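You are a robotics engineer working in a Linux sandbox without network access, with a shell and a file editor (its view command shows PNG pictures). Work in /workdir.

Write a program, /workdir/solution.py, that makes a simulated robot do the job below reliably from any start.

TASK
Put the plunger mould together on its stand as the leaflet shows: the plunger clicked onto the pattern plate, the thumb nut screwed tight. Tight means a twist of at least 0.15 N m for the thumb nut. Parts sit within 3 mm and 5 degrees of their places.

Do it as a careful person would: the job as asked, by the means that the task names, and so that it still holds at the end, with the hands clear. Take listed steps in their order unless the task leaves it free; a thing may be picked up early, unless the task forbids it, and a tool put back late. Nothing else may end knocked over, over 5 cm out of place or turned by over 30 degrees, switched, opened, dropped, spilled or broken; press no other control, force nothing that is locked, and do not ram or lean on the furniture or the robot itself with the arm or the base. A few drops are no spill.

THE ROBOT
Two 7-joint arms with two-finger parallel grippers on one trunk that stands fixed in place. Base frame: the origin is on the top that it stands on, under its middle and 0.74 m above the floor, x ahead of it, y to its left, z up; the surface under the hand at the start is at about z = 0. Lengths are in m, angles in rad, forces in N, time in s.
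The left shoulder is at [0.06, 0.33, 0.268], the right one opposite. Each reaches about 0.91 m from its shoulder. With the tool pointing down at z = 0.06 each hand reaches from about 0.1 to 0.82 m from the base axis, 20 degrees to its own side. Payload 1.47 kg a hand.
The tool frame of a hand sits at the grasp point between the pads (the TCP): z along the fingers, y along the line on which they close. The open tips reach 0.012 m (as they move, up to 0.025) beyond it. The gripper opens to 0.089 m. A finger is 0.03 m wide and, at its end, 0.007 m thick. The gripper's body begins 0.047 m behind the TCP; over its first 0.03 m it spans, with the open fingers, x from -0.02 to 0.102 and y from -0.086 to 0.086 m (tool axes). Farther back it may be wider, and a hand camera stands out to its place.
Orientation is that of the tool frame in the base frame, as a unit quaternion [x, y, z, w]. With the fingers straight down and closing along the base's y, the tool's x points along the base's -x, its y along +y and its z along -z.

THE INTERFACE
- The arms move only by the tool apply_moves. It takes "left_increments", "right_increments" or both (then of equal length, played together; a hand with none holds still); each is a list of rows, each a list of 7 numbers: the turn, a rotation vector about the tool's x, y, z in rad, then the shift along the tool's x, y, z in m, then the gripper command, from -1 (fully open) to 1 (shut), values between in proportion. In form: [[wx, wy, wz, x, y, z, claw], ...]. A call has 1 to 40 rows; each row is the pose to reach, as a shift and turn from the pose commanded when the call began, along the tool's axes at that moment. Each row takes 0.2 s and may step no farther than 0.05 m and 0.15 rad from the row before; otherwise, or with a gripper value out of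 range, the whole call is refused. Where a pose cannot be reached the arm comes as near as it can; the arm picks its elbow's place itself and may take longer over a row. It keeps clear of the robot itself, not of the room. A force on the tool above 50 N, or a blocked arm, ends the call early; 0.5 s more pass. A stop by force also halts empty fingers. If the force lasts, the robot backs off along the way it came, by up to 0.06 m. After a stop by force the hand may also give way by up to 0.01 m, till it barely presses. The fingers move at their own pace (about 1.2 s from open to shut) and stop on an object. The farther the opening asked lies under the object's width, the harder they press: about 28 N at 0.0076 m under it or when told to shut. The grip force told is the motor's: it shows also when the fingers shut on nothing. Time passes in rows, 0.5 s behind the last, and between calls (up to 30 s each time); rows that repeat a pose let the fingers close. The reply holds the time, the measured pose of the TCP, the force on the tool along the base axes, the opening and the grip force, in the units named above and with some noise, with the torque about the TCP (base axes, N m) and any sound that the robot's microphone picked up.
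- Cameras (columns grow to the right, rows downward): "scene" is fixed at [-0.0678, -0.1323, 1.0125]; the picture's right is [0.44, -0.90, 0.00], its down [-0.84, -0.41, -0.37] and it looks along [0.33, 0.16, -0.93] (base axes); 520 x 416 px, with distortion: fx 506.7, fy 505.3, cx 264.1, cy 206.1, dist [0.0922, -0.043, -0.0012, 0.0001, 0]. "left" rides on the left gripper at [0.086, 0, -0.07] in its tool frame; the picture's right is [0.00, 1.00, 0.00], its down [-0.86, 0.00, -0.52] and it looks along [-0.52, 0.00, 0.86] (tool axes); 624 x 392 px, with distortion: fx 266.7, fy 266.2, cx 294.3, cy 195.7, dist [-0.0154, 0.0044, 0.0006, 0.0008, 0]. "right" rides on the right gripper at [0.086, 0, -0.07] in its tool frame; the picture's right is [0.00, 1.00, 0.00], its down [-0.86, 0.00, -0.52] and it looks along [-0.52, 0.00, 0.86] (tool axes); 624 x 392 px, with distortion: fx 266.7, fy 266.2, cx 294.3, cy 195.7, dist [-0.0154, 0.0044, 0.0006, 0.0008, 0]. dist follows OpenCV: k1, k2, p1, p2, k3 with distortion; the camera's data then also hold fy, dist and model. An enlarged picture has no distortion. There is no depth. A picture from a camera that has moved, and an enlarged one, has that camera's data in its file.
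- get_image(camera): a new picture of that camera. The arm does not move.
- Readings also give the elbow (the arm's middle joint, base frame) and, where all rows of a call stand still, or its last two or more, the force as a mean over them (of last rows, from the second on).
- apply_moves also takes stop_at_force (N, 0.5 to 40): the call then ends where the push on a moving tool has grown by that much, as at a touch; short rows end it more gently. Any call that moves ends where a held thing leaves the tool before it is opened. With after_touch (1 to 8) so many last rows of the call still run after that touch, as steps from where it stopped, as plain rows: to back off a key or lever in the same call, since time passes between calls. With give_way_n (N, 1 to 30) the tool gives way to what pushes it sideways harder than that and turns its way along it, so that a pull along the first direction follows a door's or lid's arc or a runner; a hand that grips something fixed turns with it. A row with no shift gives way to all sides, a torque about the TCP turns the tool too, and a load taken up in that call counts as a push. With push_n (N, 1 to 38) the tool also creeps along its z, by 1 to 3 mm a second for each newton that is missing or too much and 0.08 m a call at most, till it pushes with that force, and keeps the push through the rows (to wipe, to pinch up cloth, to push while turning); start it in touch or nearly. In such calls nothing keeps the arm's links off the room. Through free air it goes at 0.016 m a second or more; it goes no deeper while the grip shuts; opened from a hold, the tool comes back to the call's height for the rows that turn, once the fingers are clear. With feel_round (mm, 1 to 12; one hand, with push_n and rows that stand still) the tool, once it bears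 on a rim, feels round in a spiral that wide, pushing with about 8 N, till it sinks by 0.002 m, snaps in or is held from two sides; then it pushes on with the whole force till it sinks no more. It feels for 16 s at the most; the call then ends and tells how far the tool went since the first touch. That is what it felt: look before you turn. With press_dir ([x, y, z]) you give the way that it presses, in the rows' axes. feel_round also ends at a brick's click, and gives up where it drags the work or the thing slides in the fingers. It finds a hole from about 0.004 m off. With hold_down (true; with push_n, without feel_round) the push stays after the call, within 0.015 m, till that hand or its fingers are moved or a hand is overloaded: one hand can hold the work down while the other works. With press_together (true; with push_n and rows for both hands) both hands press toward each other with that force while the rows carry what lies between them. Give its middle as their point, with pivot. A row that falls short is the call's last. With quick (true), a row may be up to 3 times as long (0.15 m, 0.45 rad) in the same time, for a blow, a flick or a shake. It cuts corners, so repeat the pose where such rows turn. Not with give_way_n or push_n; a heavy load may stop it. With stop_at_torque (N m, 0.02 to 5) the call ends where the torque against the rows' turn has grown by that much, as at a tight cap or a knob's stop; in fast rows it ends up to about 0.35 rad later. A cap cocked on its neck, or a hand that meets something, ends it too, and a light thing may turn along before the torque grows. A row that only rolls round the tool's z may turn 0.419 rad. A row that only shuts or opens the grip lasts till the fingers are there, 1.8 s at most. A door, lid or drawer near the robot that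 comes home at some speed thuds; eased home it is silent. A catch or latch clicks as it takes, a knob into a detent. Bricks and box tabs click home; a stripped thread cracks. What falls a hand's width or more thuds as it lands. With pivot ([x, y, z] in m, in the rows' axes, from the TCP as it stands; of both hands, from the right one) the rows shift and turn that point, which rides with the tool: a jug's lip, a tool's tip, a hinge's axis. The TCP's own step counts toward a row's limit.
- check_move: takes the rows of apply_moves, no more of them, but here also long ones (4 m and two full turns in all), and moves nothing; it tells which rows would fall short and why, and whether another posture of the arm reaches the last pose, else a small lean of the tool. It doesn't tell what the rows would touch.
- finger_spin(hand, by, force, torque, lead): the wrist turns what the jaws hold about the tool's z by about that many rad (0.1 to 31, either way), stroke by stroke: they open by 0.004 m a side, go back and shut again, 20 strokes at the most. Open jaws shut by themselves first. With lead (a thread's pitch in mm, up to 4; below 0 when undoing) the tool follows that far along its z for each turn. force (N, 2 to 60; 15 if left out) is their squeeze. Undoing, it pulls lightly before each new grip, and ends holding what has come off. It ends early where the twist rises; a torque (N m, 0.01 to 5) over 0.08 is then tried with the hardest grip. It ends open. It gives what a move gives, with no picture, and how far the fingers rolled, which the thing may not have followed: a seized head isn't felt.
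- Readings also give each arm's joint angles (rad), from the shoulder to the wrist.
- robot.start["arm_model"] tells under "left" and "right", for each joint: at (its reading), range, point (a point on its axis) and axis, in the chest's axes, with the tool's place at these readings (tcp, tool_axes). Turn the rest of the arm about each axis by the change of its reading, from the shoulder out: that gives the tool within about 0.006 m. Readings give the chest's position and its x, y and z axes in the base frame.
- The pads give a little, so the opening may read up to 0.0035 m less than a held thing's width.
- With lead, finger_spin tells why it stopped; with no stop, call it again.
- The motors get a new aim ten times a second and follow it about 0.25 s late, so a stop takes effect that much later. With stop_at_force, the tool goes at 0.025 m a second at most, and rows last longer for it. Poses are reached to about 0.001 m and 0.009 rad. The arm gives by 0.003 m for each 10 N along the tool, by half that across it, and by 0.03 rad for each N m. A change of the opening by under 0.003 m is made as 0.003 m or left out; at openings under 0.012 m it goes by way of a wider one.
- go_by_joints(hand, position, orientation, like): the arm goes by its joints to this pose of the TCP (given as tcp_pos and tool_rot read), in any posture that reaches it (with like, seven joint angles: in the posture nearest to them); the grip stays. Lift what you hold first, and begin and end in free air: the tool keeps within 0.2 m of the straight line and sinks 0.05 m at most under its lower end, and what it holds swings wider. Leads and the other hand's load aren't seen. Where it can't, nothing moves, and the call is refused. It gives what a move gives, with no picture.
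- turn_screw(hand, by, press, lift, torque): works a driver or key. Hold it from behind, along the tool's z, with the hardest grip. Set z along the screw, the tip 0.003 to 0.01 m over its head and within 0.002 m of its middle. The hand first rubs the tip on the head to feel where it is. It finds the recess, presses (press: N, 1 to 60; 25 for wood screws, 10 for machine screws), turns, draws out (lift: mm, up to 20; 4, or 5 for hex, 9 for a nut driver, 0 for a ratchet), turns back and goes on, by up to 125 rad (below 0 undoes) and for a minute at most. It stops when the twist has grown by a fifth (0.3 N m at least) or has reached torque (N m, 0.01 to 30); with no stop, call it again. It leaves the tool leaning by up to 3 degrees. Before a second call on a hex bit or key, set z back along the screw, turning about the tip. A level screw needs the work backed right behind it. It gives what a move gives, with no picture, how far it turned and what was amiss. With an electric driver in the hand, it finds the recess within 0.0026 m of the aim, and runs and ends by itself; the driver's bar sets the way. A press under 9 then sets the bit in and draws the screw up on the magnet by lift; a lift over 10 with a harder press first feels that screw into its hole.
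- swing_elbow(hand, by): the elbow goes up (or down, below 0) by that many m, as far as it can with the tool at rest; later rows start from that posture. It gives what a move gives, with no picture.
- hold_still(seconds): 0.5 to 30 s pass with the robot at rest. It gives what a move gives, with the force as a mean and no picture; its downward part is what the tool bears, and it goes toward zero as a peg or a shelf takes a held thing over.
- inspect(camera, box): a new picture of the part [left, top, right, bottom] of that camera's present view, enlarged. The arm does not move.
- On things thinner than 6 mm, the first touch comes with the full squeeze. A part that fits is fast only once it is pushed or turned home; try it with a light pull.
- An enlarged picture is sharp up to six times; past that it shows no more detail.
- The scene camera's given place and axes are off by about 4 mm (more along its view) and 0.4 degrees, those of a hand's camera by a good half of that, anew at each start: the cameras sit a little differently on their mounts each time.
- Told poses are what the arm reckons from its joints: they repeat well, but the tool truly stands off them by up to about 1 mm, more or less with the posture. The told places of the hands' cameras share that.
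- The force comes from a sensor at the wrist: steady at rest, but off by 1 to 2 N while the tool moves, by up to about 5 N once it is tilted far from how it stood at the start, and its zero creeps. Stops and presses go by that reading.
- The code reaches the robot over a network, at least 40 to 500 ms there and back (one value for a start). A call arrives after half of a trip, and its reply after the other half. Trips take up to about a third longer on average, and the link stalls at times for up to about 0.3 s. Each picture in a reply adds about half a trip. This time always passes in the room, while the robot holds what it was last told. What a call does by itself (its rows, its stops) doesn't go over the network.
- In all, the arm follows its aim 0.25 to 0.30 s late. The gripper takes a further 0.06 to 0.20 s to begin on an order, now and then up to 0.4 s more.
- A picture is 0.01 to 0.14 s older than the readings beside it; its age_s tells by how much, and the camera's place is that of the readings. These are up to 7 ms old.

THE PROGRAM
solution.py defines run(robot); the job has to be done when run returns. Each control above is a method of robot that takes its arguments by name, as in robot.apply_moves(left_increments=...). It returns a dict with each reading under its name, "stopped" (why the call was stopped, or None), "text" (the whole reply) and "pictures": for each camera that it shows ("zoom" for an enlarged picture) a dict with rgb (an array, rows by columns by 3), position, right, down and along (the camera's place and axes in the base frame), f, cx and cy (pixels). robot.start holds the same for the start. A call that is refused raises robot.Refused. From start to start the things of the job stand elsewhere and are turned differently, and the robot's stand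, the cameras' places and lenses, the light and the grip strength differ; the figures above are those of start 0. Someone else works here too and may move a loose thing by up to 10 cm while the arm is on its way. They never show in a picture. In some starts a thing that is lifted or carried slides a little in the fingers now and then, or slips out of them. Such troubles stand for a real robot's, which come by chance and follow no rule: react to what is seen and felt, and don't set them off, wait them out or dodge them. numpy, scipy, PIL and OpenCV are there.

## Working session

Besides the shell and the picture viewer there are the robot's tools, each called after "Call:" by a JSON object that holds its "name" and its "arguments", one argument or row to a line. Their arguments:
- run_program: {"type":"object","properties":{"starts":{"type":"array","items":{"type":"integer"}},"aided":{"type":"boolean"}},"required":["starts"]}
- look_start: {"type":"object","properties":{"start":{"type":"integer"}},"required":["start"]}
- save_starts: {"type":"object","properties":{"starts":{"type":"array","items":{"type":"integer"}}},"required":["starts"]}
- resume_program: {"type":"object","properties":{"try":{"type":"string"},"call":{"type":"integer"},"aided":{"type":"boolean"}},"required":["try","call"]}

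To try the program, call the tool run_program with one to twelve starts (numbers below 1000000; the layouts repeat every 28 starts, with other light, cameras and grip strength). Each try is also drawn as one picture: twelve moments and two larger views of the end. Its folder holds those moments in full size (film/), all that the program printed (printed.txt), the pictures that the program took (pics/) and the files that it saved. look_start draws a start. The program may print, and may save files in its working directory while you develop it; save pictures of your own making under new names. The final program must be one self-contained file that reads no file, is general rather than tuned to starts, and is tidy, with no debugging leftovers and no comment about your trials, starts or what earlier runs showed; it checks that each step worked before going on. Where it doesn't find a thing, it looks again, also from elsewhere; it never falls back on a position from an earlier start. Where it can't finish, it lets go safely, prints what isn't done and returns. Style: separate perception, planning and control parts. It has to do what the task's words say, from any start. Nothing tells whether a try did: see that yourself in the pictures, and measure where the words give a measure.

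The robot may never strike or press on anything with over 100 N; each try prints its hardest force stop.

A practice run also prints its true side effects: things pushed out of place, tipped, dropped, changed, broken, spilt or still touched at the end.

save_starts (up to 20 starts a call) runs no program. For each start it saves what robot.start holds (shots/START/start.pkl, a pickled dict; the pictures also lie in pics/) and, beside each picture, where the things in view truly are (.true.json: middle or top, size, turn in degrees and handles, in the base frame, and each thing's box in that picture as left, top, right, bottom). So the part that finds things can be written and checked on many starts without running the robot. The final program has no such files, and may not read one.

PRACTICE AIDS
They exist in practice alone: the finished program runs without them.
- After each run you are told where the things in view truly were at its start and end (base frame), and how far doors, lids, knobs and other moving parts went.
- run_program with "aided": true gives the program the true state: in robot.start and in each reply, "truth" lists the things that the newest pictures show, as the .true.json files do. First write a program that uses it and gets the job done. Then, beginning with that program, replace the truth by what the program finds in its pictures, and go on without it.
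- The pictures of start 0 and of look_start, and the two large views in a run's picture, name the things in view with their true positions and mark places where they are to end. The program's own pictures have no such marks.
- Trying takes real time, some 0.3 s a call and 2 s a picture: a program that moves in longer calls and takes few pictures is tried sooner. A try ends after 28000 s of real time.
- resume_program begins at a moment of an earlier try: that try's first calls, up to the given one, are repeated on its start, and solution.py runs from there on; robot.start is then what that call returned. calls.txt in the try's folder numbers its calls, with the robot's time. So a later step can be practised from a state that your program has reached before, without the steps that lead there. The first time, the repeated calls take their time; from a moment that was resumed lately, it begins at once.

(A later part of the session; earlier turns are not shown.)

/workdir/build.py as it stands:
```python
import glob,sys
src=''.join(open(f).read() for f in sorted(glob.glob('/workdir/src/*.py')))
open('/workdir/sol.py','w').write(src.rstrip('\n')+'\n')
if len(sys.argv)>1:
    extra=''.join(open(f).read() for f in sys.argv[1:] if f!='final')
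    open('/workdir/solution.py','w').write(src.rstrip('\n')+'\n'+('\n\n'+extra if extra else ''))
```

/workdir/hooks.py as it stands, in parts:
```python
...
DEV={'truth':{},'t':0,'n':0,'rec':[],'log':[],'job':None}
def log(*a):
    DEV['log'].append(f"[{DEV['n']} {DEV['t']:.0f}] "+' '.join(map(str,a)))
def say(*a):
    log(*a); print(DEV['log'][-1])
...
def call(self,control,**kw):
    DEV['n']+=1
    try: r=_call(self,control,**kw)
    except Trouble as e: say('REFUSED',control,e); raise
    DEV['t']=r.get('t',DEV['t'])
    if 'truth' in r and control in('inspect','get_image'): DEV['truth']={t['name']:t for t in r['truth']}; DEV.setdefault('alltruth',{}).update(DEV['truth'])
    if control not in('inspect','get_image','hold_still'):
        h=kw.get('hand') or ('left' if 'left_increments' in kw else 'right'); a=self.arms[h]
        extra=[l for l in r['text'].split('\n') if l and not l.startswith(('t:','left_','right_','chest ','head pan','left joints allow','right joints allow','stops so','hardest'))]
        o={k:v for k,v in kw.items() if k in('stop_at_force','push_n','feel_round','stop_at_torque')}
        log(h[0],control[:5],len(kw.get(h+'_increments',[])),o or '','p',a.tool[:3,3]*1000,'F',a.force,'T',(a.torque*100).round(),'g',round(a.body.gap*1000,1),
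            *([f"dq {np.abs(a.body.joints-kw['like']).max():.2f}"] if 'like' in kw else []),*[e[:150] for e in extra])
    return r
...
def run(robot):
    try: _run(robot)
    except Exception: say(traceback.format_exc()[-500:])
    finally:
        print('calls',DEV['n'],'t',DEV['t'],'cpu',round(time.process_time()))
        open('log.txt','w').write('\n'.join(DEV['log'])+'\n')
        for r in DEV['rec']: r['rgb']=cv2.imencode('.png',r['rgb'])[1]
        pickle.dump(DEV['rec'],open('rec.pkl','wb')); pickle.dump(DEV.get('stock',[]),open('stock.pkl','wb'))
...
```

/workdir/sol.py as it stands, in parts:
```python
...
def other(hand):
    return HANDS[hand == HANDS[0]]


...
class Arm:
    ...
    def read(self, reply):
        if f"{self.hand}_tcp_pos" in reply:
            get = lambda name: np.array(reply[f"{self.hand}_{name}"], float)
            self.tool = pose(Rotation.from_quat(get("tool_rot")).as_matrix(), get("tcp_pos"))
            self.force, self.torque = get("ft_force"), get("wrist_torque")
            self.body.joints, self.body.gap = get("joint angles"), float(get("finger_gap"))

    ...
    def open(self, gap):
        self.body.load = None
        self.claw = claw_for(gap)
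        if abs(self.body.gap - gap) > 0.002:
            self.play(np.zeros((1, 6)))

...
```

```bash
cd /workdir && cat src/30_kin.py src/35_plan.py
```

```text
# =============================================================================
# Planning: the robot's body, the free room, paths and grips
# =============================================================================

FULL_GAP = 0.089
STRETCHED = 0.7     # the elbow's angle below which the arm is too nearly straight to work
# Capsules (link, end, end, radius) of the right arm with all joints at zero, from its foot.
LINKS = (
    (0, (0, 0, .03), (0, 0, .16), .05), (1, (0, 0, .21), (0, 0, .267), .05),
    (2, (0, -.01, .267), (0, .06, .267), .05), (2, (0, .07, .3), (0, .07, .36), .047),
    (2, (0, .03, .38), (0, 0, .39), .047), (3, (0, 0, .43), (.0525, 0, .56), .047),
    (4, (.0525, -.035, .56), (.0525, -.065, .56), .045), (4, (.03, -.065, .59), (-.025, -.06, .65), .043),
    (4, (-.025, -.02, .665), (-.025, 0, .76), .042), (5, (-.025, -.03, .795), (-.025, -.06, .83), .037),
    (5, (-.025, -.06, .867), (-.025, -.06, .9035), .037), (6, (-.025, 0, .9035), (-.101, 0, .9035), .041),
    (6, (-.101, 0, .94), (-.101, 0, .975), .041))
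# Balls (x, y, z, radius) of the gripper's body and camera in the tool frame.
HAND_BODY = (
    (0, 0, -.135, .043), (0, .045, -.165, .018), (0, -.045, -.165, .018),
    (0, .03, -.105, .032), (0, -.03, -.105, .032), (0, .035, -.068, .023), (0, -.035, -.068, .023),
    (0, 0, -.068, .023), (-.04, .015, -.102, .025), (-.04, -.015, -.102, .025),
    (.05, 0, -.115, .02), (.072, 0, -.098, .02), (.09, 0, -.077, .027))
# Capsules (end, end, radius) of the mast between the arms.
MAST = (((0, 0, -.03), (0, 0, .02), .052), ((0, 0, .04), (0, 0, .09), .035), ((-.08, 0, .12), (-.08, 0, .12), .03),
        ((-.08, .012, .1), (.07, .012, .1), .017), ((-.08, -.012, .1), (.07, -.012, .1), .017),
        ((0, 0, .1), (-.12, 0, .7), .025), ((-.13, 0, .8), (-.13, 0, .8), .11))


def finger_reach(gap):
    """How far the fingertips reach beyond the TCP at an opening."""
    return np.sqrt(0.055 ** 2 - (gap / 2 - 0.0089) ** 2) - 0.03


def finger_balls(gap):
    """Balls (x, y, z, radius) of the fingers and their knuckles in the tool frame."""
    tip, half = finger_reach(gap), gap / 2
    one = [(x, half + .004, tip - back, .007) for x in (-.009, 0, .009) for back in (.007, .019)]
    one += [(x, half + .007, tip - .034, .011) for x in (-.006, .006)]
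    one += [(0, half + .013, tip - .055, .018), (0, half + .022, tip - .076, .021)]
    return np.array(one + [(x, -y, z, r) for x, y, z, r in one])


class Chain:
    """The kinematics of one arm, and the balls that stand for its links."""

    def __init__(self, start, hand):
        model = start["arm_model"][hand]
        chest = pose(np.transpose(start["chest axes"]), start["chest position"])
        self.limits = np.array(model["range"])
        self.limits[3, 0] = STRETCHED
        self.points = carry(chest, model["point"])
        self.axes = unit(np.array(model["axis"]) @ chest[:3, :3].T)
        tool = chest @ pose(np.transpose(model["tool_axes"]), model["tcp"])
        to_zero = self.frames(-np.array(model["at"]))
        self.points = carry(to_zero[:7], self.points[:, None])[:, 0]
        self.axes = np.einsum("kij,kj->ki", to_zero[:7, :3, :3], self.axes)
        self.tool_at_zero = to_zero[7] @ tool
        self.foot = self.points[0] * (1, 1, 0)
        self.sense = np.sign(self.axes[0, 2])
        balls = [(link, *(point * (1, self.sense, 1) + self.foot), radius) for link, a, b, radius in LINKS
                 for point in np.linspace(a, b, 1 + int(np.ceil(norm(np.subtract(a, b)) / 0.045)))]
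        self.ball_links = np.array([ball[0] for ball in balls])
        self.link_balls = np.array([ball[1:] for ball in balls])

    def frames(self, joints):
        """How each link has moved away from its place at zero: (..., 8, 4, 4)."""
        skew = np.cross(np.eye(3), self.axes[:, None])
        angle = joints[..., None, None]
        steps = np.zeros(joints.shape + (4, 4))
        steps[..., :3, :3] = np.eye(3) + np.sin(angle) * skew + (1 - np.cos(angle)) * (skew @ skew)
        steps[..., :3, 3] = self.points - (steps[..., :3, :3] @ self.points[..., None])[..., 0]
        steps[..., 3, 3] = 1
        frames = np.empty(joints.shape[:-1] + (8, 4, 4))
        frames[..., 0, :, :] = np.eye(4)
        for i in range(7):
            frames[..., i + 1, :, :] = frames[..., i, :, :] @ steps[..., i, :, :]
        return frames

    def tool(self, joints):
        return self.frames(joints)[..., 7, :, :] @ self.tool_at_zero

    def balls(self, joints, tool_balls):
        """Centres (..., n, 3) and radii (n) of the links' balls, followed by those given in the tool frame."""
        frames = self.frames(joints)
        own = frames[..., self.ball_links, :3, :]
        links = (own[..., :3] @ self.link_balls[:, :3, None])[..., 0] + own[..., 3]
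        hand = carry(frames[..., 7, :, :] @ self.tool_at_zero, tool_balls[:, :3])
        return np.concatenate([links, hand], -2), np.r_[self.link_balls[:, 3], tool_balls[:, 3]]

    def slack(self, joints):
        """The least distance of any joint from its limits."""
        return np.minimum(joints - self.limits[:, 0], self.limits[:, 1] - joints).min(-1)

    def solve(self, targets, joints, elbow=None, rounds=8):
        """Postures (n, 7) near the given ones that reach the targets, and whether they do.

        With elbow, the elbow is also drawn that far aside of the arm's upright plane.
        """
        joints = np.array(joints, float)
        aside = unit(np.cross(Z, self.wrist(targets) - self.foot))
        for i in range(rounds + 1):
            frames = self.frames(joints)
            tool = frames[:, 7] @ self.tool_at_zero
            points = (frames[:, :7, :3, :3] @ self.points[..., None])[..., 0] + frames[:, :7, :3, 3]
            axes = (frames[:, :7, :3, :3] @ self.axes[..., None])[..., 0]
            twist = np.cross(np.swapaxes(tool[:, :3, :3], 1, 2), np.swapaxes(targets[:, :3, :3], 1, 2)).sum(1) / 2
            miss = np.c_[place_of(targets) - place_of(tool), 0.3 * twist]
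            if i == rounds:
                break
            rates = np.concatenate([np.cross(axes, place_of(tool)[:, None] - points), 0.3 * axes], -1)
            if elbow is not None and i < rounds - 4:
                swing = np.einsum("nkj,nj->nk", np.cross(axes, points[:, 3:4] - points), aside) * (np.arange(7) < 3)
                rates = np.concatenate([rates, 0.5 * swing[..., None]], -1)
                miss = np.c_[miss, 0.5 * (elbow - np.sum((points[:, 3] - self.foot) * aside, -1))]
            gram = np.swapaxes(rates, 1, 2) @ rates + (2e-5 + 0.02 * np.sum(miss ** 2, -1))[:, None, None] * np.eye(miss.shape[1])
            step = (rates @ np.linalg.solve(gram, miss[..., None]))[..., 0]
            joints += step / np.maximum(1, np.abs(step).max(-1, keepdims=True) / 0.5)
        aligned = np.einsum("nij,nij->n", tool[:, :3, :3], targets[:, :3, :3]) > 2.9
        return joints, aligned & (norm(miss) < 5e-4)

    def wrist(self, targets):
        return place_of(targets) - 0.247 * axis_of(targets)

    def postures(self, targets, elbows=(0, -.07, .07, -.14, .14, -.2, .2)):
        """All sorts of postures for the targets: (index of the target, joints)."""
        offset = self.wrist(targets) - self.foot
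        bearing = np.arctan2(offset[:, 1], offset[:, 0]) * self.sense
        bends = (1.1, -0.7) if axis_of(targets)[:, 2].max() > -0.8 else (1.1,)
        index, elbow, bend = np.array(list(itertools.product(range(len(targets)), elbows, bends))).T
        index = index.astype(int)
        seeds = np.zeros((len(index), 7))
        seeds[:, 0], seeds[:, 3], seeds[:, 5] = bearing[index], 1.9, bend
        seeds[:, 1] = np.clip(2.5 * (norm(offset[index, :2]) - 0.38), -0.9, 0.9)
        seeds[:, 1] += 0.15 * np.sign(seeds[:, 1])
        roll = inverse(self.tool(seeds)) @ targets[index]
        seeds[:, 6] = self.sense * np.arctan2(roll[:, 1, 0] - roll[:, 0, 1], roll[:, 0, 0] + roll[:, 1, 1])
        joints, reached = self.solve(targets[index], seeds, elbow, rounds=18)
        joints = wrap(joints)
        return index[reached], joints[reached]



NO_BALLS = np.zeros((0, 4))

def balls_along(capsules, spacing):
    return np.array([(*point, radius) for a, b, radius in capsules
                     for point in np.linspace(a, b, 1 + int(np.ceil(norm(np.subtract(a, b)) / (spacing * radius))))])


def balls_of(thing):
    """Balls (x, y, z, radius) that fill a thing."""
    kind = thing.kind
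    if kind.sides:
        size = min(kind.sides[1], 0.013)
        balls = [(x, y, kind.height / 2, 1.15 * size) for x in np.linspace(size - kind.sides[0], kind.sides[0] - size, 5)
                 for y in np.unique(np.linspace(size - kind.sides[1], kind.sides[1] - size, 3))]
    else:
        balls = []
        for (radius, low), (_, high) in itertools.pairwise(kind.outline):
            size = min(radius, max((high - low) / 2, 0.007))
            if high - low > 0.003:
                heights = np.linspace(low, high, 2 * int(np.ceil((high - low) / size / 1.5)) + 1)[1::2]
                count = 1 if size > 0.9 * radius else int(np.ceil(4 * (radius - size) / size)) + 3
                balls += [(*point, size) for height in heights for point in circle(radius - size, height, count)]
    balls = np.array(balls)
    return np.c_[carry(thing.frame, balls[:, :3]), balls[:, 3]]


def posts_of(thing):
    """Upright cylinders (x, y, radius, top) on the table that cover a thing."""
    if thing.kind.sides or 0.3 < thing.tilt < np.pi - 0.3:
        top = 0.03 if thing.kind is BLOCK else 0
        return [(x, y, radius, max(z + radius, top)) for x, y, z, radius in balls_of(thing)]
    return [(*piece.mean(0)[:2], norm(piece[:, :2] - piece.mean(0)[:2]).max(), piece[:, 2].max()) for piece in thing.pieces()]


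def gaps_between(centres, radii, balls):
    """The least gap of each stack of balls (n, k, 3) to the other balls."""
    square = np.sum(centres ** 2, -1)[..., None] + np.sum(balls[:, :3] ** 2, -1) - 2 * centres @ balls[:, :3].T
    return (np.sqrt(np.maximum(square, 0)) - radii[:, None] - balls[:, 3]).min((1, 2))


class Room:
    """Tells how clear postures of one arm are, with its opening and load, of all that it must not touch."""

    def __init__(self, chain, table, things, gap=FULL_GAP, load=None, other_arm=NO_BALLS, squeeze=False):
        """With a squeeze, the berths go down to where the fingers may just touch, or the robot may hold them back."""
        self.chain, self.table = chain, table
        self.thing_berth = -0.005 if squeeze else 0.002
        self.posts = np.array([post for thing in things for post in posts_of(thing)] + [(0, 0, 0, 0)])
        load_balls = NO_BALLS if load is None else balls_of(load)
        self.tool_balls = np.vstack([HAND_BODY, finger_balls(gap), load_balls])
        other_foot = chain.foot * (1, -1, 1)
        column = [(other_foot, other_foot + 0.14 * Z, 0.086), (other_foot + 0.2 * Z, other_foot + 0.28 * Z, 0.07)]
        self.robot = np.vstack([balls_along(MAST, 0.9) + (0, 0, 0, 0.008), other_arm, balls_along(column, 0.5)])
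        links = np.r_[chain.ball_links, np.full(len(self.tool_balls), 7)]
        self.moving = links >= 2
        self.bulky = np.arange(len(links)) < len(chain.ball_links) + len(HAND_BODY)
        # The robot keeps its own parts farther from itself than a load has to stay.
        self.leeway = 0.012 * (np.arange(len(links)) >= len(links) - len(load_balls)) + 0.014 * squeeze * (links == 7)
        self.pairs = np.nonzero((links[None] - links[:, None] >= 3) & (links[None] >= 5))
        self.pair_berths = np.array([0.037, 0.016, 0.016, 0.008, 0.008])[links[self.pairs[0]]] - self.leeway[self.pairs[1]]

    def gaps(self, joints):
        """For postures (n, 7): the gaps to spare toward the things, toward the table top, and toward all else."""
        if len(joints) > 200:
            return np.concatenate([self.gaps(part) for part in np.array_split(joints, len(joints) // 100)], 1)
        centres, radii = self.chain.balls(joints, self.tool_balls)
        a, b = self.pairs
        rest = [(norm(centres[:, a] - centres[:, b]) - radii[a] - radii[b] - self.pair_berths).min(1)]
        centres, radii, bulky = centres[:, self.moving], radii[self.moving], self.bulky[self.moving]
        rest += [gaps_between(centres, radii - self.leeway[self.moving], self.robot)]
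        easel = self.table.easel_distance(centres) - radii
        rest += [easel[:, bulky].min(1) - 0.012]
        rest += [(distance + (0.01 if wall else 0.2) - centres @ normal - radii).min(1) for normal, distance, wall in self.table.edges]
        rest += [(centres[..., 2] - radii)[:, bulky].min(1) - 0.006]
        aside = np.hypot(centres[..., :1] - self.posts[:, 0], centres[..., 1:2] - self.posts[:, 1]) - self.posts[:, 2]
        over = centres[..., 2:] - self.posts[:, 3]
        posts = np.hypot(np.maximum(aside, 0), np.maximum(over, 0)).min(2) - radii - 0.004 * bulky
        things = np.minimum(posts, easel).min(1) - self.thing_berth
        return np.array([things, (centres[..., 2] - radii).min(1), np.min(rest, 0)])

    def travel_gap(self, joints):
        """The gap to spare on the move, when the table and its things get a wider berth."""
        return (self.gaps(joints) - [[0.012], [0.025], [0]]).min(0)

    def clear_between(self, a, b, least):
        centres, _ = self.chain.balls(np.linspace(a, b, 5), self.tool_balls)
        steps = 2 + int(norm(np.diff(centres, axis=0)).max(1).sum() / 0.012)
        postures = np.linspace(a, b, steps + 1)[1:-1]
        return self.travel_gap(postures[steps // 2 % 6::6] if steps > 12 else postures).min() >= least and (
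            steps <= 12 or self.travel_gap(postures).min() >= least)


def joint_distance(a, b):
    return norm((a - b) * (1, 1, 0.8, 0.8, 0.6, 0.6, 0.25))


@functools.cache
def resting_postures(chain):
    """Postures with the hand high and pointing down, all round the arm's foot."""
    spots = [shift(chain.foot + reach * heading(bearing) + height * Z) @ turn(Z * bearing) @ turn(Y * np.pi)
             for reach in (0.22, 0.3, 0.4) for bearing in np.radians(np.arange(-160, 161, 20)) for height in (0.22, 0.32, 0.45)]
    _, joints = chain.postures(np.array(spots), (0, -0.1, 0.1))
    return joints[chain.slack(joints) > 0.15]


def find_path(room, start, goal, resting, random):
    """Postures from start to goal with clear straight joint moves between them, or None."""
    chain = room.chain
    ends = np.array([start, goal])
    if room.gaps(ends[1:]).min() < -0.002:
        return None
    allowed = np.minimum(room.travel_gap(ends) - 0.002, 0)
    lifted, reached = chain.solve(np.concatenate([shift(Z * rise) @ chain.tool(ends) for rise in (0.04, 0.08, 0.14, 0.2)]),
                                  np.tile(ends, (4, 1)))
    lifted = lifted[reached]
    rolled = [np.c_[lifted[:, :6], np.full(len(lifted), end[6])] for end in ends]
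    for count in (0, 40, 150, 400):
        share = random.random((2 * count, 1))
        between = start + share * (goal - start)
        loose = between[:count] + random.normal(size=(count, 7)) * random.uniform(0.1, 0.8, (count, 1))
        high = np.c_[resting[random.integers(len(resting), size=count), :6], between[count:, 6]]
        nodes = np.vstack([lifted, *rolled, loose, high])
        nodes = np.vstack([ends, nodes[(chain.slack(nodes) > 0.05) & (room.travel_gap(nodes) > 0.01)]])
        lengths = joint_distance(nodes[:, None], nodes[None]) + 0.15
        checked = set()
        while len(checked) < 30 + 2 * count:
            _, before = dijkstra(lengths, indices=1, return_predecessors=True)
            if before[0] < 0:
                break
            route = [0]
            while route[-1] != 1:
                route.append(before[route[-1]])
            for a, b in itertools.pairwise(route):
                if (a, b) not in checked:
                    checked.add((a, b))
                    if not room.clear_between(nodes[a], nodes[b], min(allowed[0] * (a == 0), allowed[1] * (b == 1))):
                        lengths[a, b] = lengths[b, a] = 0
                        break
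            else:
                return nodes[route]
    return None
```

```bash
cd /workdir && sed -n '170,184p;196,199p;235,238p' runs/042_start126/calls.txt | cut -c1-330
```

```text
170 317.3 s go_by_joints
171 319.0 s go_by_joints
172 320.6 s go_by_joints
173 321.9 s hold_still
174 322.1 s inspect
175 323.9 s apply_moves
176 326.8 s apply_moves
177 328.4 s apply_moves
178 329.5 s apply_moves
179 330.9 s apply_moves
180 333.9 s go_by_joints
181 336.3 s go_by_joints
182 338.9 s go_by_joints
183 341.2 s go_by_joints
184 343.9 s go_by_joints
196 370.7 s go_by_joints
197 372.6 s go_by_joints
198 374.4 s go_by_joints
199 376.3 s go_by_joints
235 442.1 s go_by_joints
236 442.3 s get_image
237 445.1 s go_by_joints
238 445.4 s get_image
```

```bash
cd /workdir && cat src/40_sites.py | sed -n 1,290p
```

```text
@dataclass(frozen=True)
class Grip:
    """A way to take a part between the pads, which close across its axis."""
    slant: float        # degrees between the fingers and its axis; below 0 the camera is toward its top
    height: float       # the point on its axis that the pads take
    width: float
    cost: float = 0.0
    lengthwise: bool = False    # a bar is taken by its length, not by its width
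    by_ends: bool = False       # the pads close along its axis instead
    turning: bool = False       # the fingertips stay short, to clear the table when it has been turned over
    along: float = 0.0          # how far the pads stay back from its middle
    spare: float = 0.016        # how much wider than it the fingers open

    @property
    def opening(self):
        return min(self.width + self.spare, FULL_GAP)

    def lean(self, tilt):
        """How far from straight down the fingers point when the part has a tilt."""
        return wrap(np.radians(abs(self.slant)) - tilt)

    def tool_in_part(self, part):
        """The tool's pose in the part's frame, with the fingers' lower corner just off the table."""
        tilt, lean = part.rest, self.lean(part.rest)
        room = place_of(part.kind.resting((0, 0), 0, tilt))[2] + self.height * np.cos(tilt) - 0.002
        sine, cosine = max(abs(np.sin(lean)), 1e-6), max(np.cos(lean), 0.1)
        across = np.clip((room - 0.005 * cosine) / sine, 0.0045, 0.0245) if self.turning else np.clip(room / 2 / sine, 0.0045, 0.015)
        inset = min((room - across * sine) / cosine, 0.005 if self.turning else 0.014)
        flip = 1 if self.slant >= 0 else -1
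        pads = shift([-flip * np.sign(lean) * (0.015 - across), 0, inset - finger_reach(self.width)])
        back = -np.copysign(self.along, lean + 1e-6) * np.array([np.cos(tilt), 0, np.sin(tilt)])
        return (shift(Z * self.height) @ turn(Z * np.pi / 2 * self.lengthwise) @ turn(X * np.pi / 2 * self.by_ends) @ shift(back)
                @ turn(Y * (np.pi - np.radians(abs(self.slant)))) @ turn(Z * np.pi * (flip < 0)) @ pads)

    def load(self, part):
        """The part in the tool frame, when taken as it rests."""
        return Thing(part.kind, inverse(self.tool_in_part(part)))


def grips(height, width, *slants, cost=0.0, **details):
    """Grips at the slants to either side, dearer in the order given."""
    return tuple(Grip(side * slant, height, width, cost + 0.8 * rank, **details)
                 for rank, slant in enumerate(slants) for side in ((1, -1) if slant % 180 else (1,)))


def turning_grips(height, width, tilt=0, **details):
    """Grips that turn a low part by a right angle to a tilt (degrees); the hand leans less while its camera is underneath."""
    return tuple(Grip(np.sign(lean) * tilt + lean, height, width, 2.0, turning=True, **details) for lean in (-55, -61, 35, 29))


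def end_grips(kind):
    """Grips by the two ends of a round part that lies on its side."""
    ends = functools.partial(grips, kind.height / 2, kind.height, by_ends=True, spare=0.012)
    return ends(90, 70, 110, cost=4.0) + ends(65, 115, cost=7.0, along=0.4 * kind.radius + 0.003)


def fallen_grips(kind, low, high, width):
    """Grips for a flat round part that lies on its rim or upside down, at two heights near its faces."""
    middle = (low + high) / 2
    return (turning_grips(high, width) + turning_grips(low, width, 90) + end_grips(kind)
            + grips(middle, width, 90, 180, cost=1.0) + grips(middle, width, 70, 110, 160, cost=2.5, spare=0.008)
            + grips(middle, width, 180, 165, 150, cost=3.0, along=0.006, spare=0.008))


# The grips that put a part on the mould, and further ones that only move it or stand it up.
FITTING_GRIPS = {
    PLATE: grips(0.008, 0.047, 0, 12, 22), PLUNGER: grips(0.06, 0.010, 0), BARREL: (Grip(30, 0.056, 0.055), Grip(-30, 0.056, 0.055, 1.5)),
    SPRING: grips(0.036, 0.0156, 0, 15, 30), COLLAR: grips(0.007, 0.024, 0, 12, 22), HANDLE: grips(0.009, 0.022, 0),
    NUT: grips(0.014, 0.0265, 0)}
CRAMPED = {"cost": 2.5, "spare": 0.008}
MOVING_GRIPS = {
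    STAND: grips(0.038, 0.045, 0, 20, 40),
    PLATE: (grips(0.008, 0.047, 32, 42) + grips(0.008, 0.047, 25, cost=2.0, along=0.007)
            + grips(0.008, 0.047, 0, 15, along=0.007, **CRAMPED) + fallen_grips(PLATE, 0.004, 0.008, 0.047)),
    PLUNGER: (grips(0.05, 0.010, 47, 65, 80, 102, 125) + grips(0.072, 0.010, 58, cost=1.0)
              + grips(0.072, 0.010, 80, 102, 125, 145, **CRAMPED) + grips(0.035, 0.010, 25, 60, 102, 125, **CRAMPED)
              + grips(0.006, 0.0465, 102, 125, 145, 75, cost=4.0, spare=0.01)),
    BARREL: (grips(0.056, 0.055, 0) + grips(0.045, 0.055, 45, 65) + grips(0.03, 0.055, 90, 115, 135, cost=1.0)
             + grips(0.012, 0.055, 180, 150, 110, 80, **CRAMPED) + grips(0.054, 0.055, 15, 45, 70, 100, **CRAMPED) + end_grips(BARREL)),
    SPRING: (grips(0.03, 0.0156, 45, 65) + grips(0.03, 0.0156, 35, 55, 90, **CRAMPED) + grips(0.04, 0.0156, 35, 60, 90, **CRAMPED)
             + end_grips(SPRING)),
    COLLAR: (grips(0.007, 0.024, 32, 42) + grips(0.007, 0.024, 25, cost=2.0, along=0.006) + grips(0.007, 0.024, 0, 15, along=0.006, **CRAMPED)
             + turning_grips(0.008, 0.024) + grips(0.005, 0.024, 90, 70, **CRAMPED) + end_grips(COLLAR)),
    HANDLE: (grips(0.009, 0.022, 15, 30) + grips(0.009, 0.022, 0, 20, 40, cost=0.5, along=0.028)
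             + grips(0.008, 0.079, 10, 22, 36, 90, 70, cost=1.0, lengthwise=True) + turning_grips(0.009, 0.079, lengthwise=True)
             + grips(0.007, 0.014, 90, 65, cost=3.0, lengthwise=True, by_ends=True, along=0.026)),
    NUT: (grips(0.012, 0.0265, 15, 30, 42) + grips(0.012, 0.0265, 32, cost=2.0, along=0.009)
          + grips(0.012, 0.0265, 0, 15, along=0.006, **CRAMPED) + fallen_grips(NUT, 0.008, 0.014, 0.0265))}
GRIPS = {kind: FITTING_GRIPS.get(kind, ()) + further for kind, further in MOVING_GRIPS.items()}
YAWS = np.radians(np.arange(0, 360, 15))
MAX_FALL = 0.014        # of a part that cannot be lowered all the way to the table
NUDGE = 0.04            # how far the stand may be set aside
STROKE = np.pi / 2      # how far the wrist rolls at a time to turn the nut, or at most to match the handle to its square


def turns_of(part):
    """The part in each yaw that looks the same."""
    count = 24 if not part.kind.has_heading(part.rest) else 2 if part.kind.reversible else 1
    return [Thing(part.kind, turned_about(part.frame, Z * 2 * np.pi * k / count, part.middle)) for k in range(count)]


def layings(kind, spot, tilt):
    """The ways, other than its turns, in which a part can rest at a spot with a tilt."""
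    count = 1 if not kind.has_heading(tilt) else 4 if kind.reversible else 8
    return [Thing(kind, kind.resting(spot, k * np.pi / 4, tilt)) for k in range(count)]


def next_tilt(part):
    """The next way of resting on a part's way to standing upright."""
    return LYING if part.rest > 0.75 * np.pi else UPRIGHT


def looking_at(tool, point, sight):
    """The tool's pose, shifted so that the point lies at sight in its frame."""
    return pose(tool[:3, :3], point - tool[:3, :3] @ sight)


def placing(load, goal, tool):
    """The tool's pose that has the load, given in its frame, at the goal. A round load's yaw is left as in tool."""
    if load.kind.sides:
        return goal.frame @ inverse(load.frame)
    tool = turn(np.cross(axis_of(tool @ load.frame), axis_of(goal.frame))) @ tool
    return shift(goal.middle - load.moved(tool).middle) @ tool


def corners_of(thing):
    return np.concatenate(thing.pieces())


def fingertips(tool, gap):
    """The height of the fingers' lowest corner."""
    return carry(tool, [(x * 0.015, y * gap / 2, finger_reach(gap)) for x, y in SQUARE])[:, 2].min()


def line_to_part(part, tool, gap, lift):
    """The poses to look at a part from, to hover over it and to take it, with the fingers off the table."""
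    tool = shift(Z * max(0.001 - fingertips(tool, gap), 0)) @ tool
    nearest = ((corners_of(part) - part.middle) @ axis_of(tool)).min()
    look = looking_at(tool, part.middle, np.array([0.005, 0, 0.07 - nearest]))
    look[2, 3] = max(look[2, 3], tool[2, 3] + lift + 0.02)
    return np.array([look, shift(Z * lift) @ tool, tool])


def fall_of(load, part, tool):
    """How far a load falls to where it is to rest, when the tool lets go of it."""
    return load.moved(tool).middle[2] - part.middle[2]


def can_set_down(part, grip, tilt):
    """Whether a part that is taken with a grip can be set down with a tilt, where there is room all round."""
    load, there = grip.load(part), Thing(part.kind, part.kind.resting((0, 0), 0, tilt))
    tool, body = line_to_part(there, there.frame @ inverse(load.frame), grip.width, 0)[-1], np.array(HAND_BODY)
    return (abs(grip.lean(tilt)) < 1.3 and fall_of(load, there, tool) < MAX_FALL
            and np.min(carry(tool, body[:, :3])[:, 2] - body[:, 3]) > 0.006)


def line_to_seat(part, tool, top, gap):
    """The poses to look past the load at the mould's top from, to hover over it and to let go of the part."""
    load = carry(inverse(tool), corners_of(part)) - place_of(CAMERA)
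    depth = load[:, 2].max() + 0.04
    sight = place_of(CAMERA) + (max(np.max(load[:, 0] / load[:, 2]) * depth + 0.03, -0.05), 0, depth)
    seat = place_of(part.frame)[2]
    rise = max(top[2] + 0.012 - seat, max(top[2], seat + part.kind.height) + 0.016 - fingertips(tool, gap))
    return np.array([looking_at(tool, top, sight), shift(Z * rise) @ tool, tool])


def line_to_handle(handle, slant):
    """The poses in which a hand comes up to the handle's end from the side, and holds it clear of the nut."""
    lean = np.radians(abs(slant))
    corner = np.array([-0.016, 0, HANDLE.height - 0.001 - 0.014 / np.tan(lean)])
    flip = 1 if slant > 0 else -1
    tool = (handle.frame @ shift(corner) @ turn(Y * (np.pi - lean)) @ turn(Z * np.pi * (flip < 0))
            @ shift([flip * 0.015, 0, -finger_reach(0.022)]))
    back = handle.frame[:3, 0] * -1
    return np.array([shift(0.065 * back + 0.015 * Z) @ tool, shift(0.03 * back) @ tool, tool])


@dataclass(frozen=True, eq=False)
class Site:
    """A line of tool poses to a part, the first to look from and the last to act at, and the postures along it."""
    hand: str
    part: Thing
    poses: np.ndarray
    postures: np.ndarray
    cost: float


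def follow_lines(lines, travel_room, leg_rooms, now, roll):
    """The ways in which an arm can follow lines of poses (n, 3, 4, 4): (index of the line, postures, cost).

    Each of the two legs has its room. At the end the wrist rolls on by roll.
    """
    chain = travel_room.chain
    index, joints = chain.postures(lines[:, 0])
    keep = chain.slack(joints) > 0.06
    if keep.any():
        keep[keep] = travel_room.travel_gap(joints[keep]) > 0
    index, trail = index[keep], joints[keep][:, None]
    cost = 0.15 * joint_distance(trail[:, 0], now)
    worst = np.ones((3, len(index)))
    stops = [(room, lines[:, leg] + share * (lines[:, leg + 1] - lines[:, leg]))
             for leg, room in enumerate(leg_rooms) for share in (1 / 3, 2 / 3, 1)]
    stops += [(leg_rooms[-1], lines[:, -1] @ turn(Z * angle)) for angle in np.linspace(0, roll, 1 + int(np.ceil(roll / 0.4)))[1:]]
    for room, targets in stops:
        if not len(index):
            return []
        joints, reached = chain.solve(targets[index], trail[:, -1], rounds=5)
        things, top, rest = room.gaps(joints)
        slack, stride = chain.slack(joints), joint_distance(joints, trail[:, -1])
        keep = reached & (things > 0) & (top > -0.002) & (rest > 0) & (slack > 0.02) & (stride < 0.45)
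        worst = np.minimum(worst, [things / 0.012, rest / 0.05, slack / 0.6])[:, keep]
        index, trail, cost = index[keep], np.concatenate([trail, joints[:, None]], 1)[keep], (cost + 2 * stride ** 2)[keep]
    cost = cost + 3 * ((1 - worst) ** 2).sum(0) + 3 * (worst[2] < 0.16) + 0.15 * np.abs(trail[:, -1, 4]) + 0.3 * (np.abs(trail[:, -1, 5]) < 0.25)
    return list(zip(index, trail, cost))


@dataclass(eq=False)
class Body:
    """An arm as it stands."""
    chain: Chain
    joints: np.ndarray
    gap: float
    load: Thing = None      # in the tool frame

    def balls(self, joints=None, fingers=True):
        """Balls (x, y, z, radius) that fill it, as it stands or in all the given postures."""
        tool_balls = [HAND_BODY] + [finger_balls(self.gap)] * fingers + ([balls_of(self.load)] if self.load else [])
        centres, radii = self.chain.balls(np.atleast_2d(self.joints if joints is None else joints), np.vstack(tool_balls))
        return np.c_[centres.reshape(-1, 3), np.tile(radii, len(centres))]

    def berth(self, joints=None, hand=0.02, fingers=True):
        """Its balls, grown by what the other arm has to keep away from its links and from its hand."""
        balls = self.balls(joints, fingers).reshape(1 if joints is None else len(joints), -1, 4)
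        balls[..., 3] += np.where(np.arange(balls.shape[1]) < len(self.chain.ball_links), 0.03, hand)
        return balls.reshape(-1, 4)


@dataclass(eq=False)
class World:
    """What stands where: the loose things, and the stand with the parts put on it so far; both by their kind."""
    table: Table
    loose: dict
    mould: dict

    def things(self):
        return [*self.loose.values(), *self.mould.values()]

    def top(self):
        """The highest point on the mould's axis."""
        highest = max(self.mould.values(), key=lambda part: part.top[2])
        return highest.top

    def shift_mould(self, by, but=None):
        self.mould = {kind: part if kind is but else part.moved(shift(by)) for kind, part in self.mould.items()}

    def off_centre(self):
        """How far the parts stand aside of the stand's axis."""
        return (self.top() - self.mould[STAND].top) * (1, 1, 0)

    def is_over_mould(self, part):
        return bool(self.mould) and part.frame[2, 3] > 0.01 and norm((part.middle - self.top())[:2]) < 0.02

    def lift(self, part):
        """How far a part has to go straight up to be free."""
        return max(0.04, self.top()[2] + 0.015 - part.frame[2, 3]) if self.is_over_mould(part) else 0.04

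    def seated(self, kind, yaw=0.0):
        """A part where it belongs."""
        return Thing(kind, shift([*self.top()[:2], SEAT[kind]]) @ turn(Z * yaw))


@dataclass(frozen=True)
class Transfer:
    """One hand takes a part at one site and leaves it at another: on the mould, or on the table for now."""
    grip: Grip
    pick: Site
    drop: Site
    final: bool

    @property
    def cost(self):
        return self.grip.cost + self.pick.cost + self.drop.cost


def other(hand):
    return HANDS[hand == HANDS[0]]
```

```bash
cd /workdir && cat src/40_sites.py | sed -n 290,560p
```

```text
def cheapest(options):
    return min(options, key=lambda option: option.cost, default=None)


class Planner:
    """Chooses hands, grips, sites and paths."""
    EASY = 6.0      # a transfer that costs no more is taken without looking for a way by the table

    def __init__(self, bodies, world):
        self.bodies, self.world = bodies, world
        self.resting = {hand: resting_postures(body.chain) for hand, body in bodies.items()}
        self.random = np.random.default_rng(0)
        self.failed = []        # sites at which something went wrong

    # ---- Paths ----

    def room(self, hand, other_arm=None):
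        """The room of an arm as it is, beside the other arm as that is or beside the given balls."""
        body = self.bodies[hand]
        other_arm = self.bodies[other(hand)].berth() if other_arm is None else other_arm
        return Room(body.chain, self.world.table, self.world.things(), body.gap, body.load, other_arm)

    def path(self, hand, goal):
        """Postures that lead an arm to a goal, past the other arm; or None."""
        return find_path(self.room(hand), self.bodies[hand].joints, goal, self.resting[hand], self.random)

    def retreats(self, hand, postures):
        """Postures in which an arm is out of the way of the other arm's postures, the nearest first."""
        body, busy = self.bodies[hand], self.bodies[other(hand)]
        if gaps_between(body.balls()[None, :, :3], body.balls()[:, 3], busy.balls(postures))[0] > 0.07:
            yield body.joints
        options = np.array([body.joints] + [np.r_[joints[:6], roll] for joints in self.resting[hand] for roll in (-1.6, 1.6)])
        gap = self.room(hand, busy.berth(postures)).travel_gap(options)
        gap = np.where(self.room(hand).travel_gap(options) > 0, gap, -1)
        cost = joint_distance(options, body.joints) - 40 * np.minimum(gap, 0.06)
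        order = [i for i in np.argsort(cost) if gap[i] > 0]
        yield from options[order[:9:3] + order[9::max(len(order) // 3, 1)]]

    def lookouts(self, hand, spot):
        """High postures over the table, about a spot first, in which the wrist can roll all the way round."""
        places = place_of(self.bodies[hand].chain.tool(self.resting[hand]))
        over = (places[:, 2] > 0.3) & (self.world.table.beyond(places) < -0.03)
        order = np.argsort(norm(places[over] - spot - self.random.normal(0, 0.1, 3)))
        return (joints for joints in self.resting[hand][over][order] if self.can_roll(hand, joints))

    def can_roll(self, hand, joints):
        return self.room(hand).travel_gap(np.array([np.r_[joints[:6], roll] for roll in np.linspace(-3, 3, 13)])).min() > 0

    def is_clear(self, hand):
        """Whether a hand is clear of the table and its things."""
        things, top, _ = self.room(hand).gaps(self.bodies[hand].joints[None])
        return things[0] > 0.008 and top[0] > 0.02

    # ---- Sites ----

    def sites(self, hand, parts, lines, gap, touched, load=None, roll=0.0, partner=None, squeeze=False):
        """The sites at which a hand can work along one of the lines to the parts, the easiest first.

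        The partner is the other arm, if that works right beside it.
        """
        def room(without, carried, other_arm, tight):
            things = [thing for thing in self.world.things() if thing.kind not in without]
            return Room(self.bodies[hand].chain, self.world.table, things, gap, carried, other_arm, tight)

        wide, narrow = (partner.berth(), partner.berth(hand=0.008, fingers=False)) if partner else (NO_BALLS, NO_BALLS)
        legs = [room(touched, carried, narrow, squeeze) for carried in (load, None)]
        travel = room([parts[0].kind], None if squeeze else load, wide, False)
        ways = follow_lines(np.array(lines), travel, legs, self.bodies[hand].joints, roll)
        failed = [site.postures[-1] for site in self.failed if site.hand == hand]
        return sorted((Site(hand, parts[i], lines[i], trail, cost + sum(2.5 * (joint_distance(trail, joints).min() < 0.3) for joints in failed))
                       for i, trail, cost in ways), key=lambda site: site.cost)

    def part_sites(self, hand, parts, load, grip, squeeze=False):
        """Where a hand has one of the parts in its fingers as the load: to take it from there, or to put it there."""
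        touched = (load.kind, *self.world.mould) if self.world.is_over_mould(parts[0]) else (load.kind,)
        lines = [line_to_part(part, part.frame @ inverse(load.frame), grip.width, self.world.lift(part)) for part in parts]
        fall = fall_of(load, parts[0], lines[0][-1])
        sites = self.sites(hand, parts, lines, grip.opening, touched, load, squeeze=squeeze) if fall < MAX_FALL else []
        return [replace(site, cost=site.cost + 300 * fall) for site in sites]

    def picks(self, part, ways=None, squeeze=False):
        """The best site for each way (hand, grip), or each given one, that can take a part: (grip, site), the easiest first."""
        ways = itertools.product(HANDS, GRIPS[part.kind]) if ways is None else ways
        found = [(grip, site) for hand, grip in ways if abs(grip.lean(part.rest)) < 1.1
                 for site in self.part_sites(hand, turns_of(part), grip.load(part), grip, squeeze)[:1]]
        return sorted(found, key=lambda pick: pick[0].cost + pick[1].cost)

    def seats(self, kind):
        """The best site for each way (hand, grip) that can put a part on the mould."""
        found, parts = {}, [self.world.seated(kind, yaw) for yaw in YAWS]
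        for hand, grip in itertools.product(HANDS, FITTING_GRIPS[kind]):
            load = grip.load(parts[0])
            lines = [line_to_seat(part, part.frame @ inverse(load.frame), self.world.top(), grip.opening) for part in parts]
            for site in self.sites(hand, parts, lines, grip.opening, (kind, *self.world.mould), load, STROKE * (kind in (HANDLE, NUT)))[:1]:
                found[hand, grip] = site
        return found

    def viewpoint(self, kind):
        """A site from which a hand sees a part on the mould, however high it hangs there."""
        picks = self.picks(Thing(kind, shift(self.world.top())))
        if not picks:
            raise Trouble("no hand can look at the mould")
        return picks[0]

    def close_look(self, part):
        """A site from which a hand sees a loose part from close by."""
        others = [thing for thing in self.world.things() if thing.kind is not part.kind]
        tools = [turn(Z * yaw) @ turn(Y * (np.pi + lean)) for yaw in YAWS[::2] for lean in (-0.1, -0.4, 0.15)]
        for share, distance in itertools.product((0.9, 0.5), (0.08, 0.12, 0.17)):
            looks = [looking_at(tool, part.middle, Z * (part.kind.height / 2 + distance)) for tool in tools]
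            lines = [[look] * 3 for look in looks if unobstructed(corners_of(part), place_of(look @ CAMERA), others).mean() > share]
            sites = [site for hand in HANDS if lines for site in self.sites(hand, [part] * len(lines), lines, FULL_GAP, ())]
            if sites:
                return cheapest(sites)
        raise Trouble(f"no hand can look at the {part.kind.name}")

    # ---- Moving parts ----

    def free_spots(self, part, tilt, hands):
        """Places on the table with room for a part, the nearest and handiest for the hands first."""
        kind = part.kind
        spots = np.array([(x, y, 0) for x in np.arange(0.0, 0.62, 0.02) for y in np.arange(-0.6, 0.6, 0.02)])
        posts = np.array([post for thing in self.world.things() if thing.kind is not kind for post in posts_of(thing)]
                         + [(0, 0, 0.1, 1)] + [(*body.chain.foot[:2], 0.12, 1) for body in self.bodies.values()])
        room = np.min([(norm(spots[:, None, :2] - posts[:, :2]) - posts[:, 2] - 0.3 * np.minimum(posts[:, 3], 0.1)).min(1),
                       self.world.table.easel_distance(spots) - 0.04, -self.world.table.beyond(spots) - 0.08], 0)
        room -= norm(corners_of(Thing(kind, kind.resting((0, 0), 0, tilt)))[:, :2]).max()
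        cost = sum((norm(spots - self.bodies[hand].chain.foot) - 0.36) ** 2 for hand in hands) * 10 - 6 * np.minimum(room, 0.07)
        cost += 0.5 * norm(spots - part.middle)
        chosen = []
        for i in np.argsort(cost):
            if room[i] > 0.012 and all(norm(spots[i] - spot) > 0.07 for spot in chosen):
                chosen.append(spots[i])
        return chosen[:10]

    def relay(self, part, picks, tilt, hands, onward_cost):
        """The best way to put a part down elsewhere with a tilt, counting what it costs to go on from there: (cost, way)."""
        best, picks = (np.inf, None), [(grip, pick) for grip, pick in picks if can_set_down(part, grip, tilt)][:6]
        for rank, spot in enumerate(self.free_spots(part, tilt, hands) if picks else ()):
            for there in layings(part.kind, spot, tilt):
                if best[1] and (rank > 3 or best[0] < 2 * self.EASY):
                    return best
                ways = [Transfer(grip, pick, drop, False) for grip, pick in picks
                        for drop in self.part_sites(pick.hand, turns_of(there), grip.load(part), grip)[:1]]
                if ways:
                    best = min(best, (cheapest(ways).cost + onward_cost(there), cheapest(ways)), key=lambda found: found[0])
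        return best

    def transfer(self, part):
        """The next move that brings a part nearer to the mould.

        That is onto the mould if a hand can do that easily; else nearer to upright, to where the next move is easy; else
        to such a place as it rests now; else it is a neighbour's move out of the way.
        """
        kind = part.kind
        seats = self.seats(kind)
        if not seats:
            raise Trouble(f"no hand can bring the {kind.name} to the mould")

        def fitting(thing):
            return cheapest(Transfer(grip, pick, seats[pick.hand, grip], True) for grip, pick in self.picks(thing, seats))

        def onward_cost(thing):
            if thing.rest == UPRIGHT:
                return getattr(fitting(thing), "cost", np.inf)
            ways = [(hand, grip) for hand in HANDS for grip in GRIPS[kind] if can_set_down(thing, grip, next_tilt(thing))]
            return min((grip.cost + pick.cost for grip, pick in self.picks(thing, ways)), default=np.inf)

        def by_table(picks):
            hands = [min(seats, key=lambda way: seats[way].cost + way[1].cost)[0]] + [pick.hand for _, pick in picks[:1]]
            cost, move = self.relay(part, picks, next_tilt(part), hands, onward_cost)
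            if direct and direct.cost < cost + 2:
                return direct
            return move if move or part.rest == UPRIGHT else self.relay(part, picks, part.rest, hands, onward_cost)[1]

        direct = fitting(part) if part.rest == UPRIGHT else None
        if direct and direct.cost < self.EASY:
            return direct
        move = by_table(self.picks(part)) or self.clearing(part) or by_table(self.picks(part, squeeze=True))
        if not move:
            raise Trouble(f"no hand can take the {kind.name}")
        return move

    def clearing(self, part):
        """A move that takes another part away from one that it hems in, or None."""
        def distance(thing):
            return norm(thing.middle - part.middle)

        trial = Planner(self.bodies, replace(self.world, loose=dict(self.world.loose)))
        for thing in sorted(self.world.loose.values(), key=distance):
            if thing.kind in PARTS and 0 < distance(thing) < 0.2:
                del trial.world.loose[thing.kind]
                if trial.picks(part):
                    return self.relay(thing, self.picks(thing), thing.rest, HANDS,
                                      lambda there: 0 if distance(there) > distance(thing) + 0.07 else np.inf)[1]
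        return None

    def aside(self, hand, grip):
        """A site at which a hand can put its load down."""
        body = self.bodies[hand]
        kind, held = body.load.kind, body.load.moved(body.chain.tool(body.joints))
        for tilt in sorted(kind.tilts + kind.falls, key=lambda rest: abs(rest - held.tilt)):
            for spot in self.free_spots(held, tilt, [hand]):
                for site in self.part_sites(hand, [part for there in layings(kind, spot, tilt) for part in turns_of(there)], body.load, grip)[:1]:
                    return site
        raise Trouble(f"there is no room to put the {kind.name} down")

    # ---- Screwing ----

    def tightening(self, handle_yaw):
        """The sites of the hand that holds the handle and of the one that turns the nut; the handle may turn for them."""
        grip = FITTING_GRIPS[NUT][0]
        nuts = turns_of(self.world.seated(NUT))
        lines = [line_to_part(nut, nut.frame @ grip.tool_in_part(nut), grip.width, 0.03) for nut in nuts]
        handles = [self.world.seated(HANDLE, handle_yaw + yaw) for yaw in YAWS]
        holds = [replace(site, cost=site.cost + dear + 0.3 * (abs(wrap(site.part.yaw - handle_yaw, np.pi)) > 0.01))
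                 for hand in HANDS if self.sites(other(hand), nuts, lines, grip.opening, self.world.mould, None, STROKE)
                 for slant, dear in ((90, 0.1), (75, 0), (60, 0.3), (-90, 1))
                 for site in self.sites(hand, handles, [line_to_handle(handle, slant) for handle in handles], 0.04, self.world.mould)[:12]]
        best_cost, best, tried = np.inf, None, []
        for hold in sorted(holds, key=lambda site: site.cost):
            if hold.cost > best_cost - 1 or len(tried) > (15 if best else 60):
                break
            if any(hold.hand == site.hand and joint_distance(hold.postures[-1], site.postures[-1]) < 0.35 for site in tried):
                continue
            tried.append(hold)
            holder = replace(self.bodies[hold.hand], joints=hold.postures[-1], gap=0.03, load=None)
            for twist in self.sites(other(hold.hand), nuts, lines, grip.opening, self.world.mould, None, STROKE, holder)[:1]:
                if hold.cost + twist.cost < best_cost:
                    best_cost, best = hold.cost + twist.cost, (hold, twist)
        if best is None:
            raise Trouble("the two hands cannot reach the handle and the nut together")
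        return best

    # ---- The stand's place ----

    def workload(self, stand):
        """How hard it is to build the mould on a stand that stands so."""
        fixed = {kind: thing for kind, thing in self.world.loose.items() if kind not in PARTS}
        trial, cost = Planner(self.bodies, World(self.world.table, fixed, {STAND: stand})), 0.0
        for kind in PARTS:
            cost += min((site.cost for site in trial.seats(kind).values()), default=np.inf)
            if cost == np.inf:
                return cost
            trial.world.mould[kind] = trial.world.seated(kind)
        try:
            return cost + sum(site.cost for site in trial.tightening(0.0))
        except Trouble:
            return np.inf

    def stand_shift(self):
        """A way to set the empty stand a little aside, unturned, if that makes the work much easier: (grip, site, shift)."""
        stand = self.world.mould[STAND]
        least, best = self.workload(stand) - 2.0, None
        if least < 1.8 * self.EASY:
            return None
        posts = np.array([post for thing in self.world.loose.values() for post in posts_of(thing)] + [(0, 0, 0.06, 1)]
                         + [(*body.chain.foot[:2], 0.07, 1) for body in self.bodies.values()])
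        picks = [(grip, site) for hand in HANDS for grip in GRIPS[STAND] for site in self.part_sites(hand, turns_of(stand), grip.load(stand), grip)[:40:4]]
        for by in (NUDGE * heading(bearing) for bearing in YAWS[::2]):
            there = stand.moved(shift(by))
            room = np.min(norm(there.middle[:2] - posts[:, :2]) - posts[:, 2]) - STAND.radius
            cost = self.workload(there) + 60 * max(0.03 - room, 0) if room > 0.005 else np.inf
            for grip, site in sorted(picks, key=lambda pick: pick[0].cost + pick[1].cost):
                if cost < least and self.part_sites(site.hand, [site.part.moved(shift(by))], grip.load(stand), grip):
                    least, best = cost, (grip, site, by)
        return best
```

```bash
cd /workdir && python - <<'E'
s=open('hooks.py').read()
s=s.replace("""    except Trouble as e: say('REFUSED',control,e); raise""","""    except Trouble as e:
        log('REFUSED',control,e,*([kw['hand'],[round(float(x),3) for x in self.arms[kw['hand']].body.joints],[round(x,3) for x in kw['like']],[round(float(x),3) for x in self.arms[other(kw['hand'])].body.joints]] if 'like' in kw else []))
        DEV['refused']=DEV.get('refused',0)+1; raise""")
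s=s.replace("print('calls',DEV['n'],","print('refused',DEV.get('refused',0),'calls',DEV['n'],")
open('hooks.py','w').write(s)
E
python build.py hooks.py; cat dev.py | head -40; grep -h REFUSED runs/0[34]*/log.txt | wc -l; grep -c REFUSED runs/0[34]*/log.txt | grep -v ":0"
```

```text
from sol import *
import pickle,time,sys
np.set_printoptions(precision=3,suppress=True,linewidth=200)
def rballs(st,m):
    C=[];R=[]
    for h in HANDS:
        c=Chain(st,h); a,b=c.balls(np.array(m[h+'_joint angles']),np.r_[HAND_BODY,finger_balls(m[h+'_finger_gap'])]); C+=list(a);R+=list(b*1.1+.003)
        C.append(c.foot); R.append(.072)
    for a,b,r in MAST:
        for x in np.linspace(a,b,2+int(norm(np.subtract(a,b))/.02)): C.append(x);R.append(r+.005)
    return np.array(C),np.array(R)
def told(d): return Picture(d,pose(np.transpose([d['right'],d['down'],d['along']]),d['position']))
def views(s):
    st,out=pickle.load(open(f'sv/{s}.pkl','rb')); V=[]
    for hh in HANDS:
        ps=[(told(r['pictures'][h]),m) for h,r,m in out if h==hh]
        bal=white_balance([p for p,m in ps]); V+=[View(p,bal,rballs(st,m)) for p,m in ps]; V[-1].bal=bal
    T={}
    for r in [st]+[r for h,r,m in out]:
        for t in r['truth']: T[t['name']]=t
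    return st,V,T
def classmap(v):
    im=v.picture.rgb//3
    for n,c in (('table',(120,100,60)),('floor',(0,0,200)),('grey',(230,230,230)),('dark or wood',(0,160,160)),('wood',(255,120,0)),('pink',(255,0,200)),('yellow',(255,255,0)),('green',(0,255,0))): im[v.masks[n]]=c
    return im
def grid(ims,c,out='v/a.png'):
    ims=list(ims); ims+=[ims[0]*0]*(-len(ims)%c)
    cv2.imwrite(out,np.vstack([np.hstack(ims[i:i+c]) for i in range(0,len(ims),c)])[...,::-1])
NAMES={STAND:'mould stand',PLATE:'pattern plate',PLUNGER:'plunger',BARREL:'mould barrel',SPRING:'coil spring',COLLAR:'spring collar',HANDLE:'cross handle',NUT:'thumb nut',BLOCK:'peg block',TUB:'sealed corn starch tub'}
import json
def loadpic(f):
    p=json.load(open(f[:-4]+'.json')); p['rgb']=cv2.imread(f)[...,::-1].copy(); return p
def drawfit(pic,things,blockers=(),k=1.5,col=(255,0,0),im=None):
    if im is None: im=cv2.resize(pic.rgb,None,fx=k,fy=k,interpolation=cv2.INTER_CUBIC)
    for t in things:
        P,_=edges_of(t,pic.position); P=P[unobstructed(P,pic.position,list(things)+list(blockers))]
        for u in (pic.project(P)+.5)*k-.5:
            if abs(u).max()<4000: cv2.circle(im,tuple(np.round(u*8).astype(int)),8,col,-1,cv2.LINE_AA,3)
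    return im
24
runs/040_start103/log.txt:2
runs/040_start104/log.txt:1
runs/042_start126/log.txt:21
```

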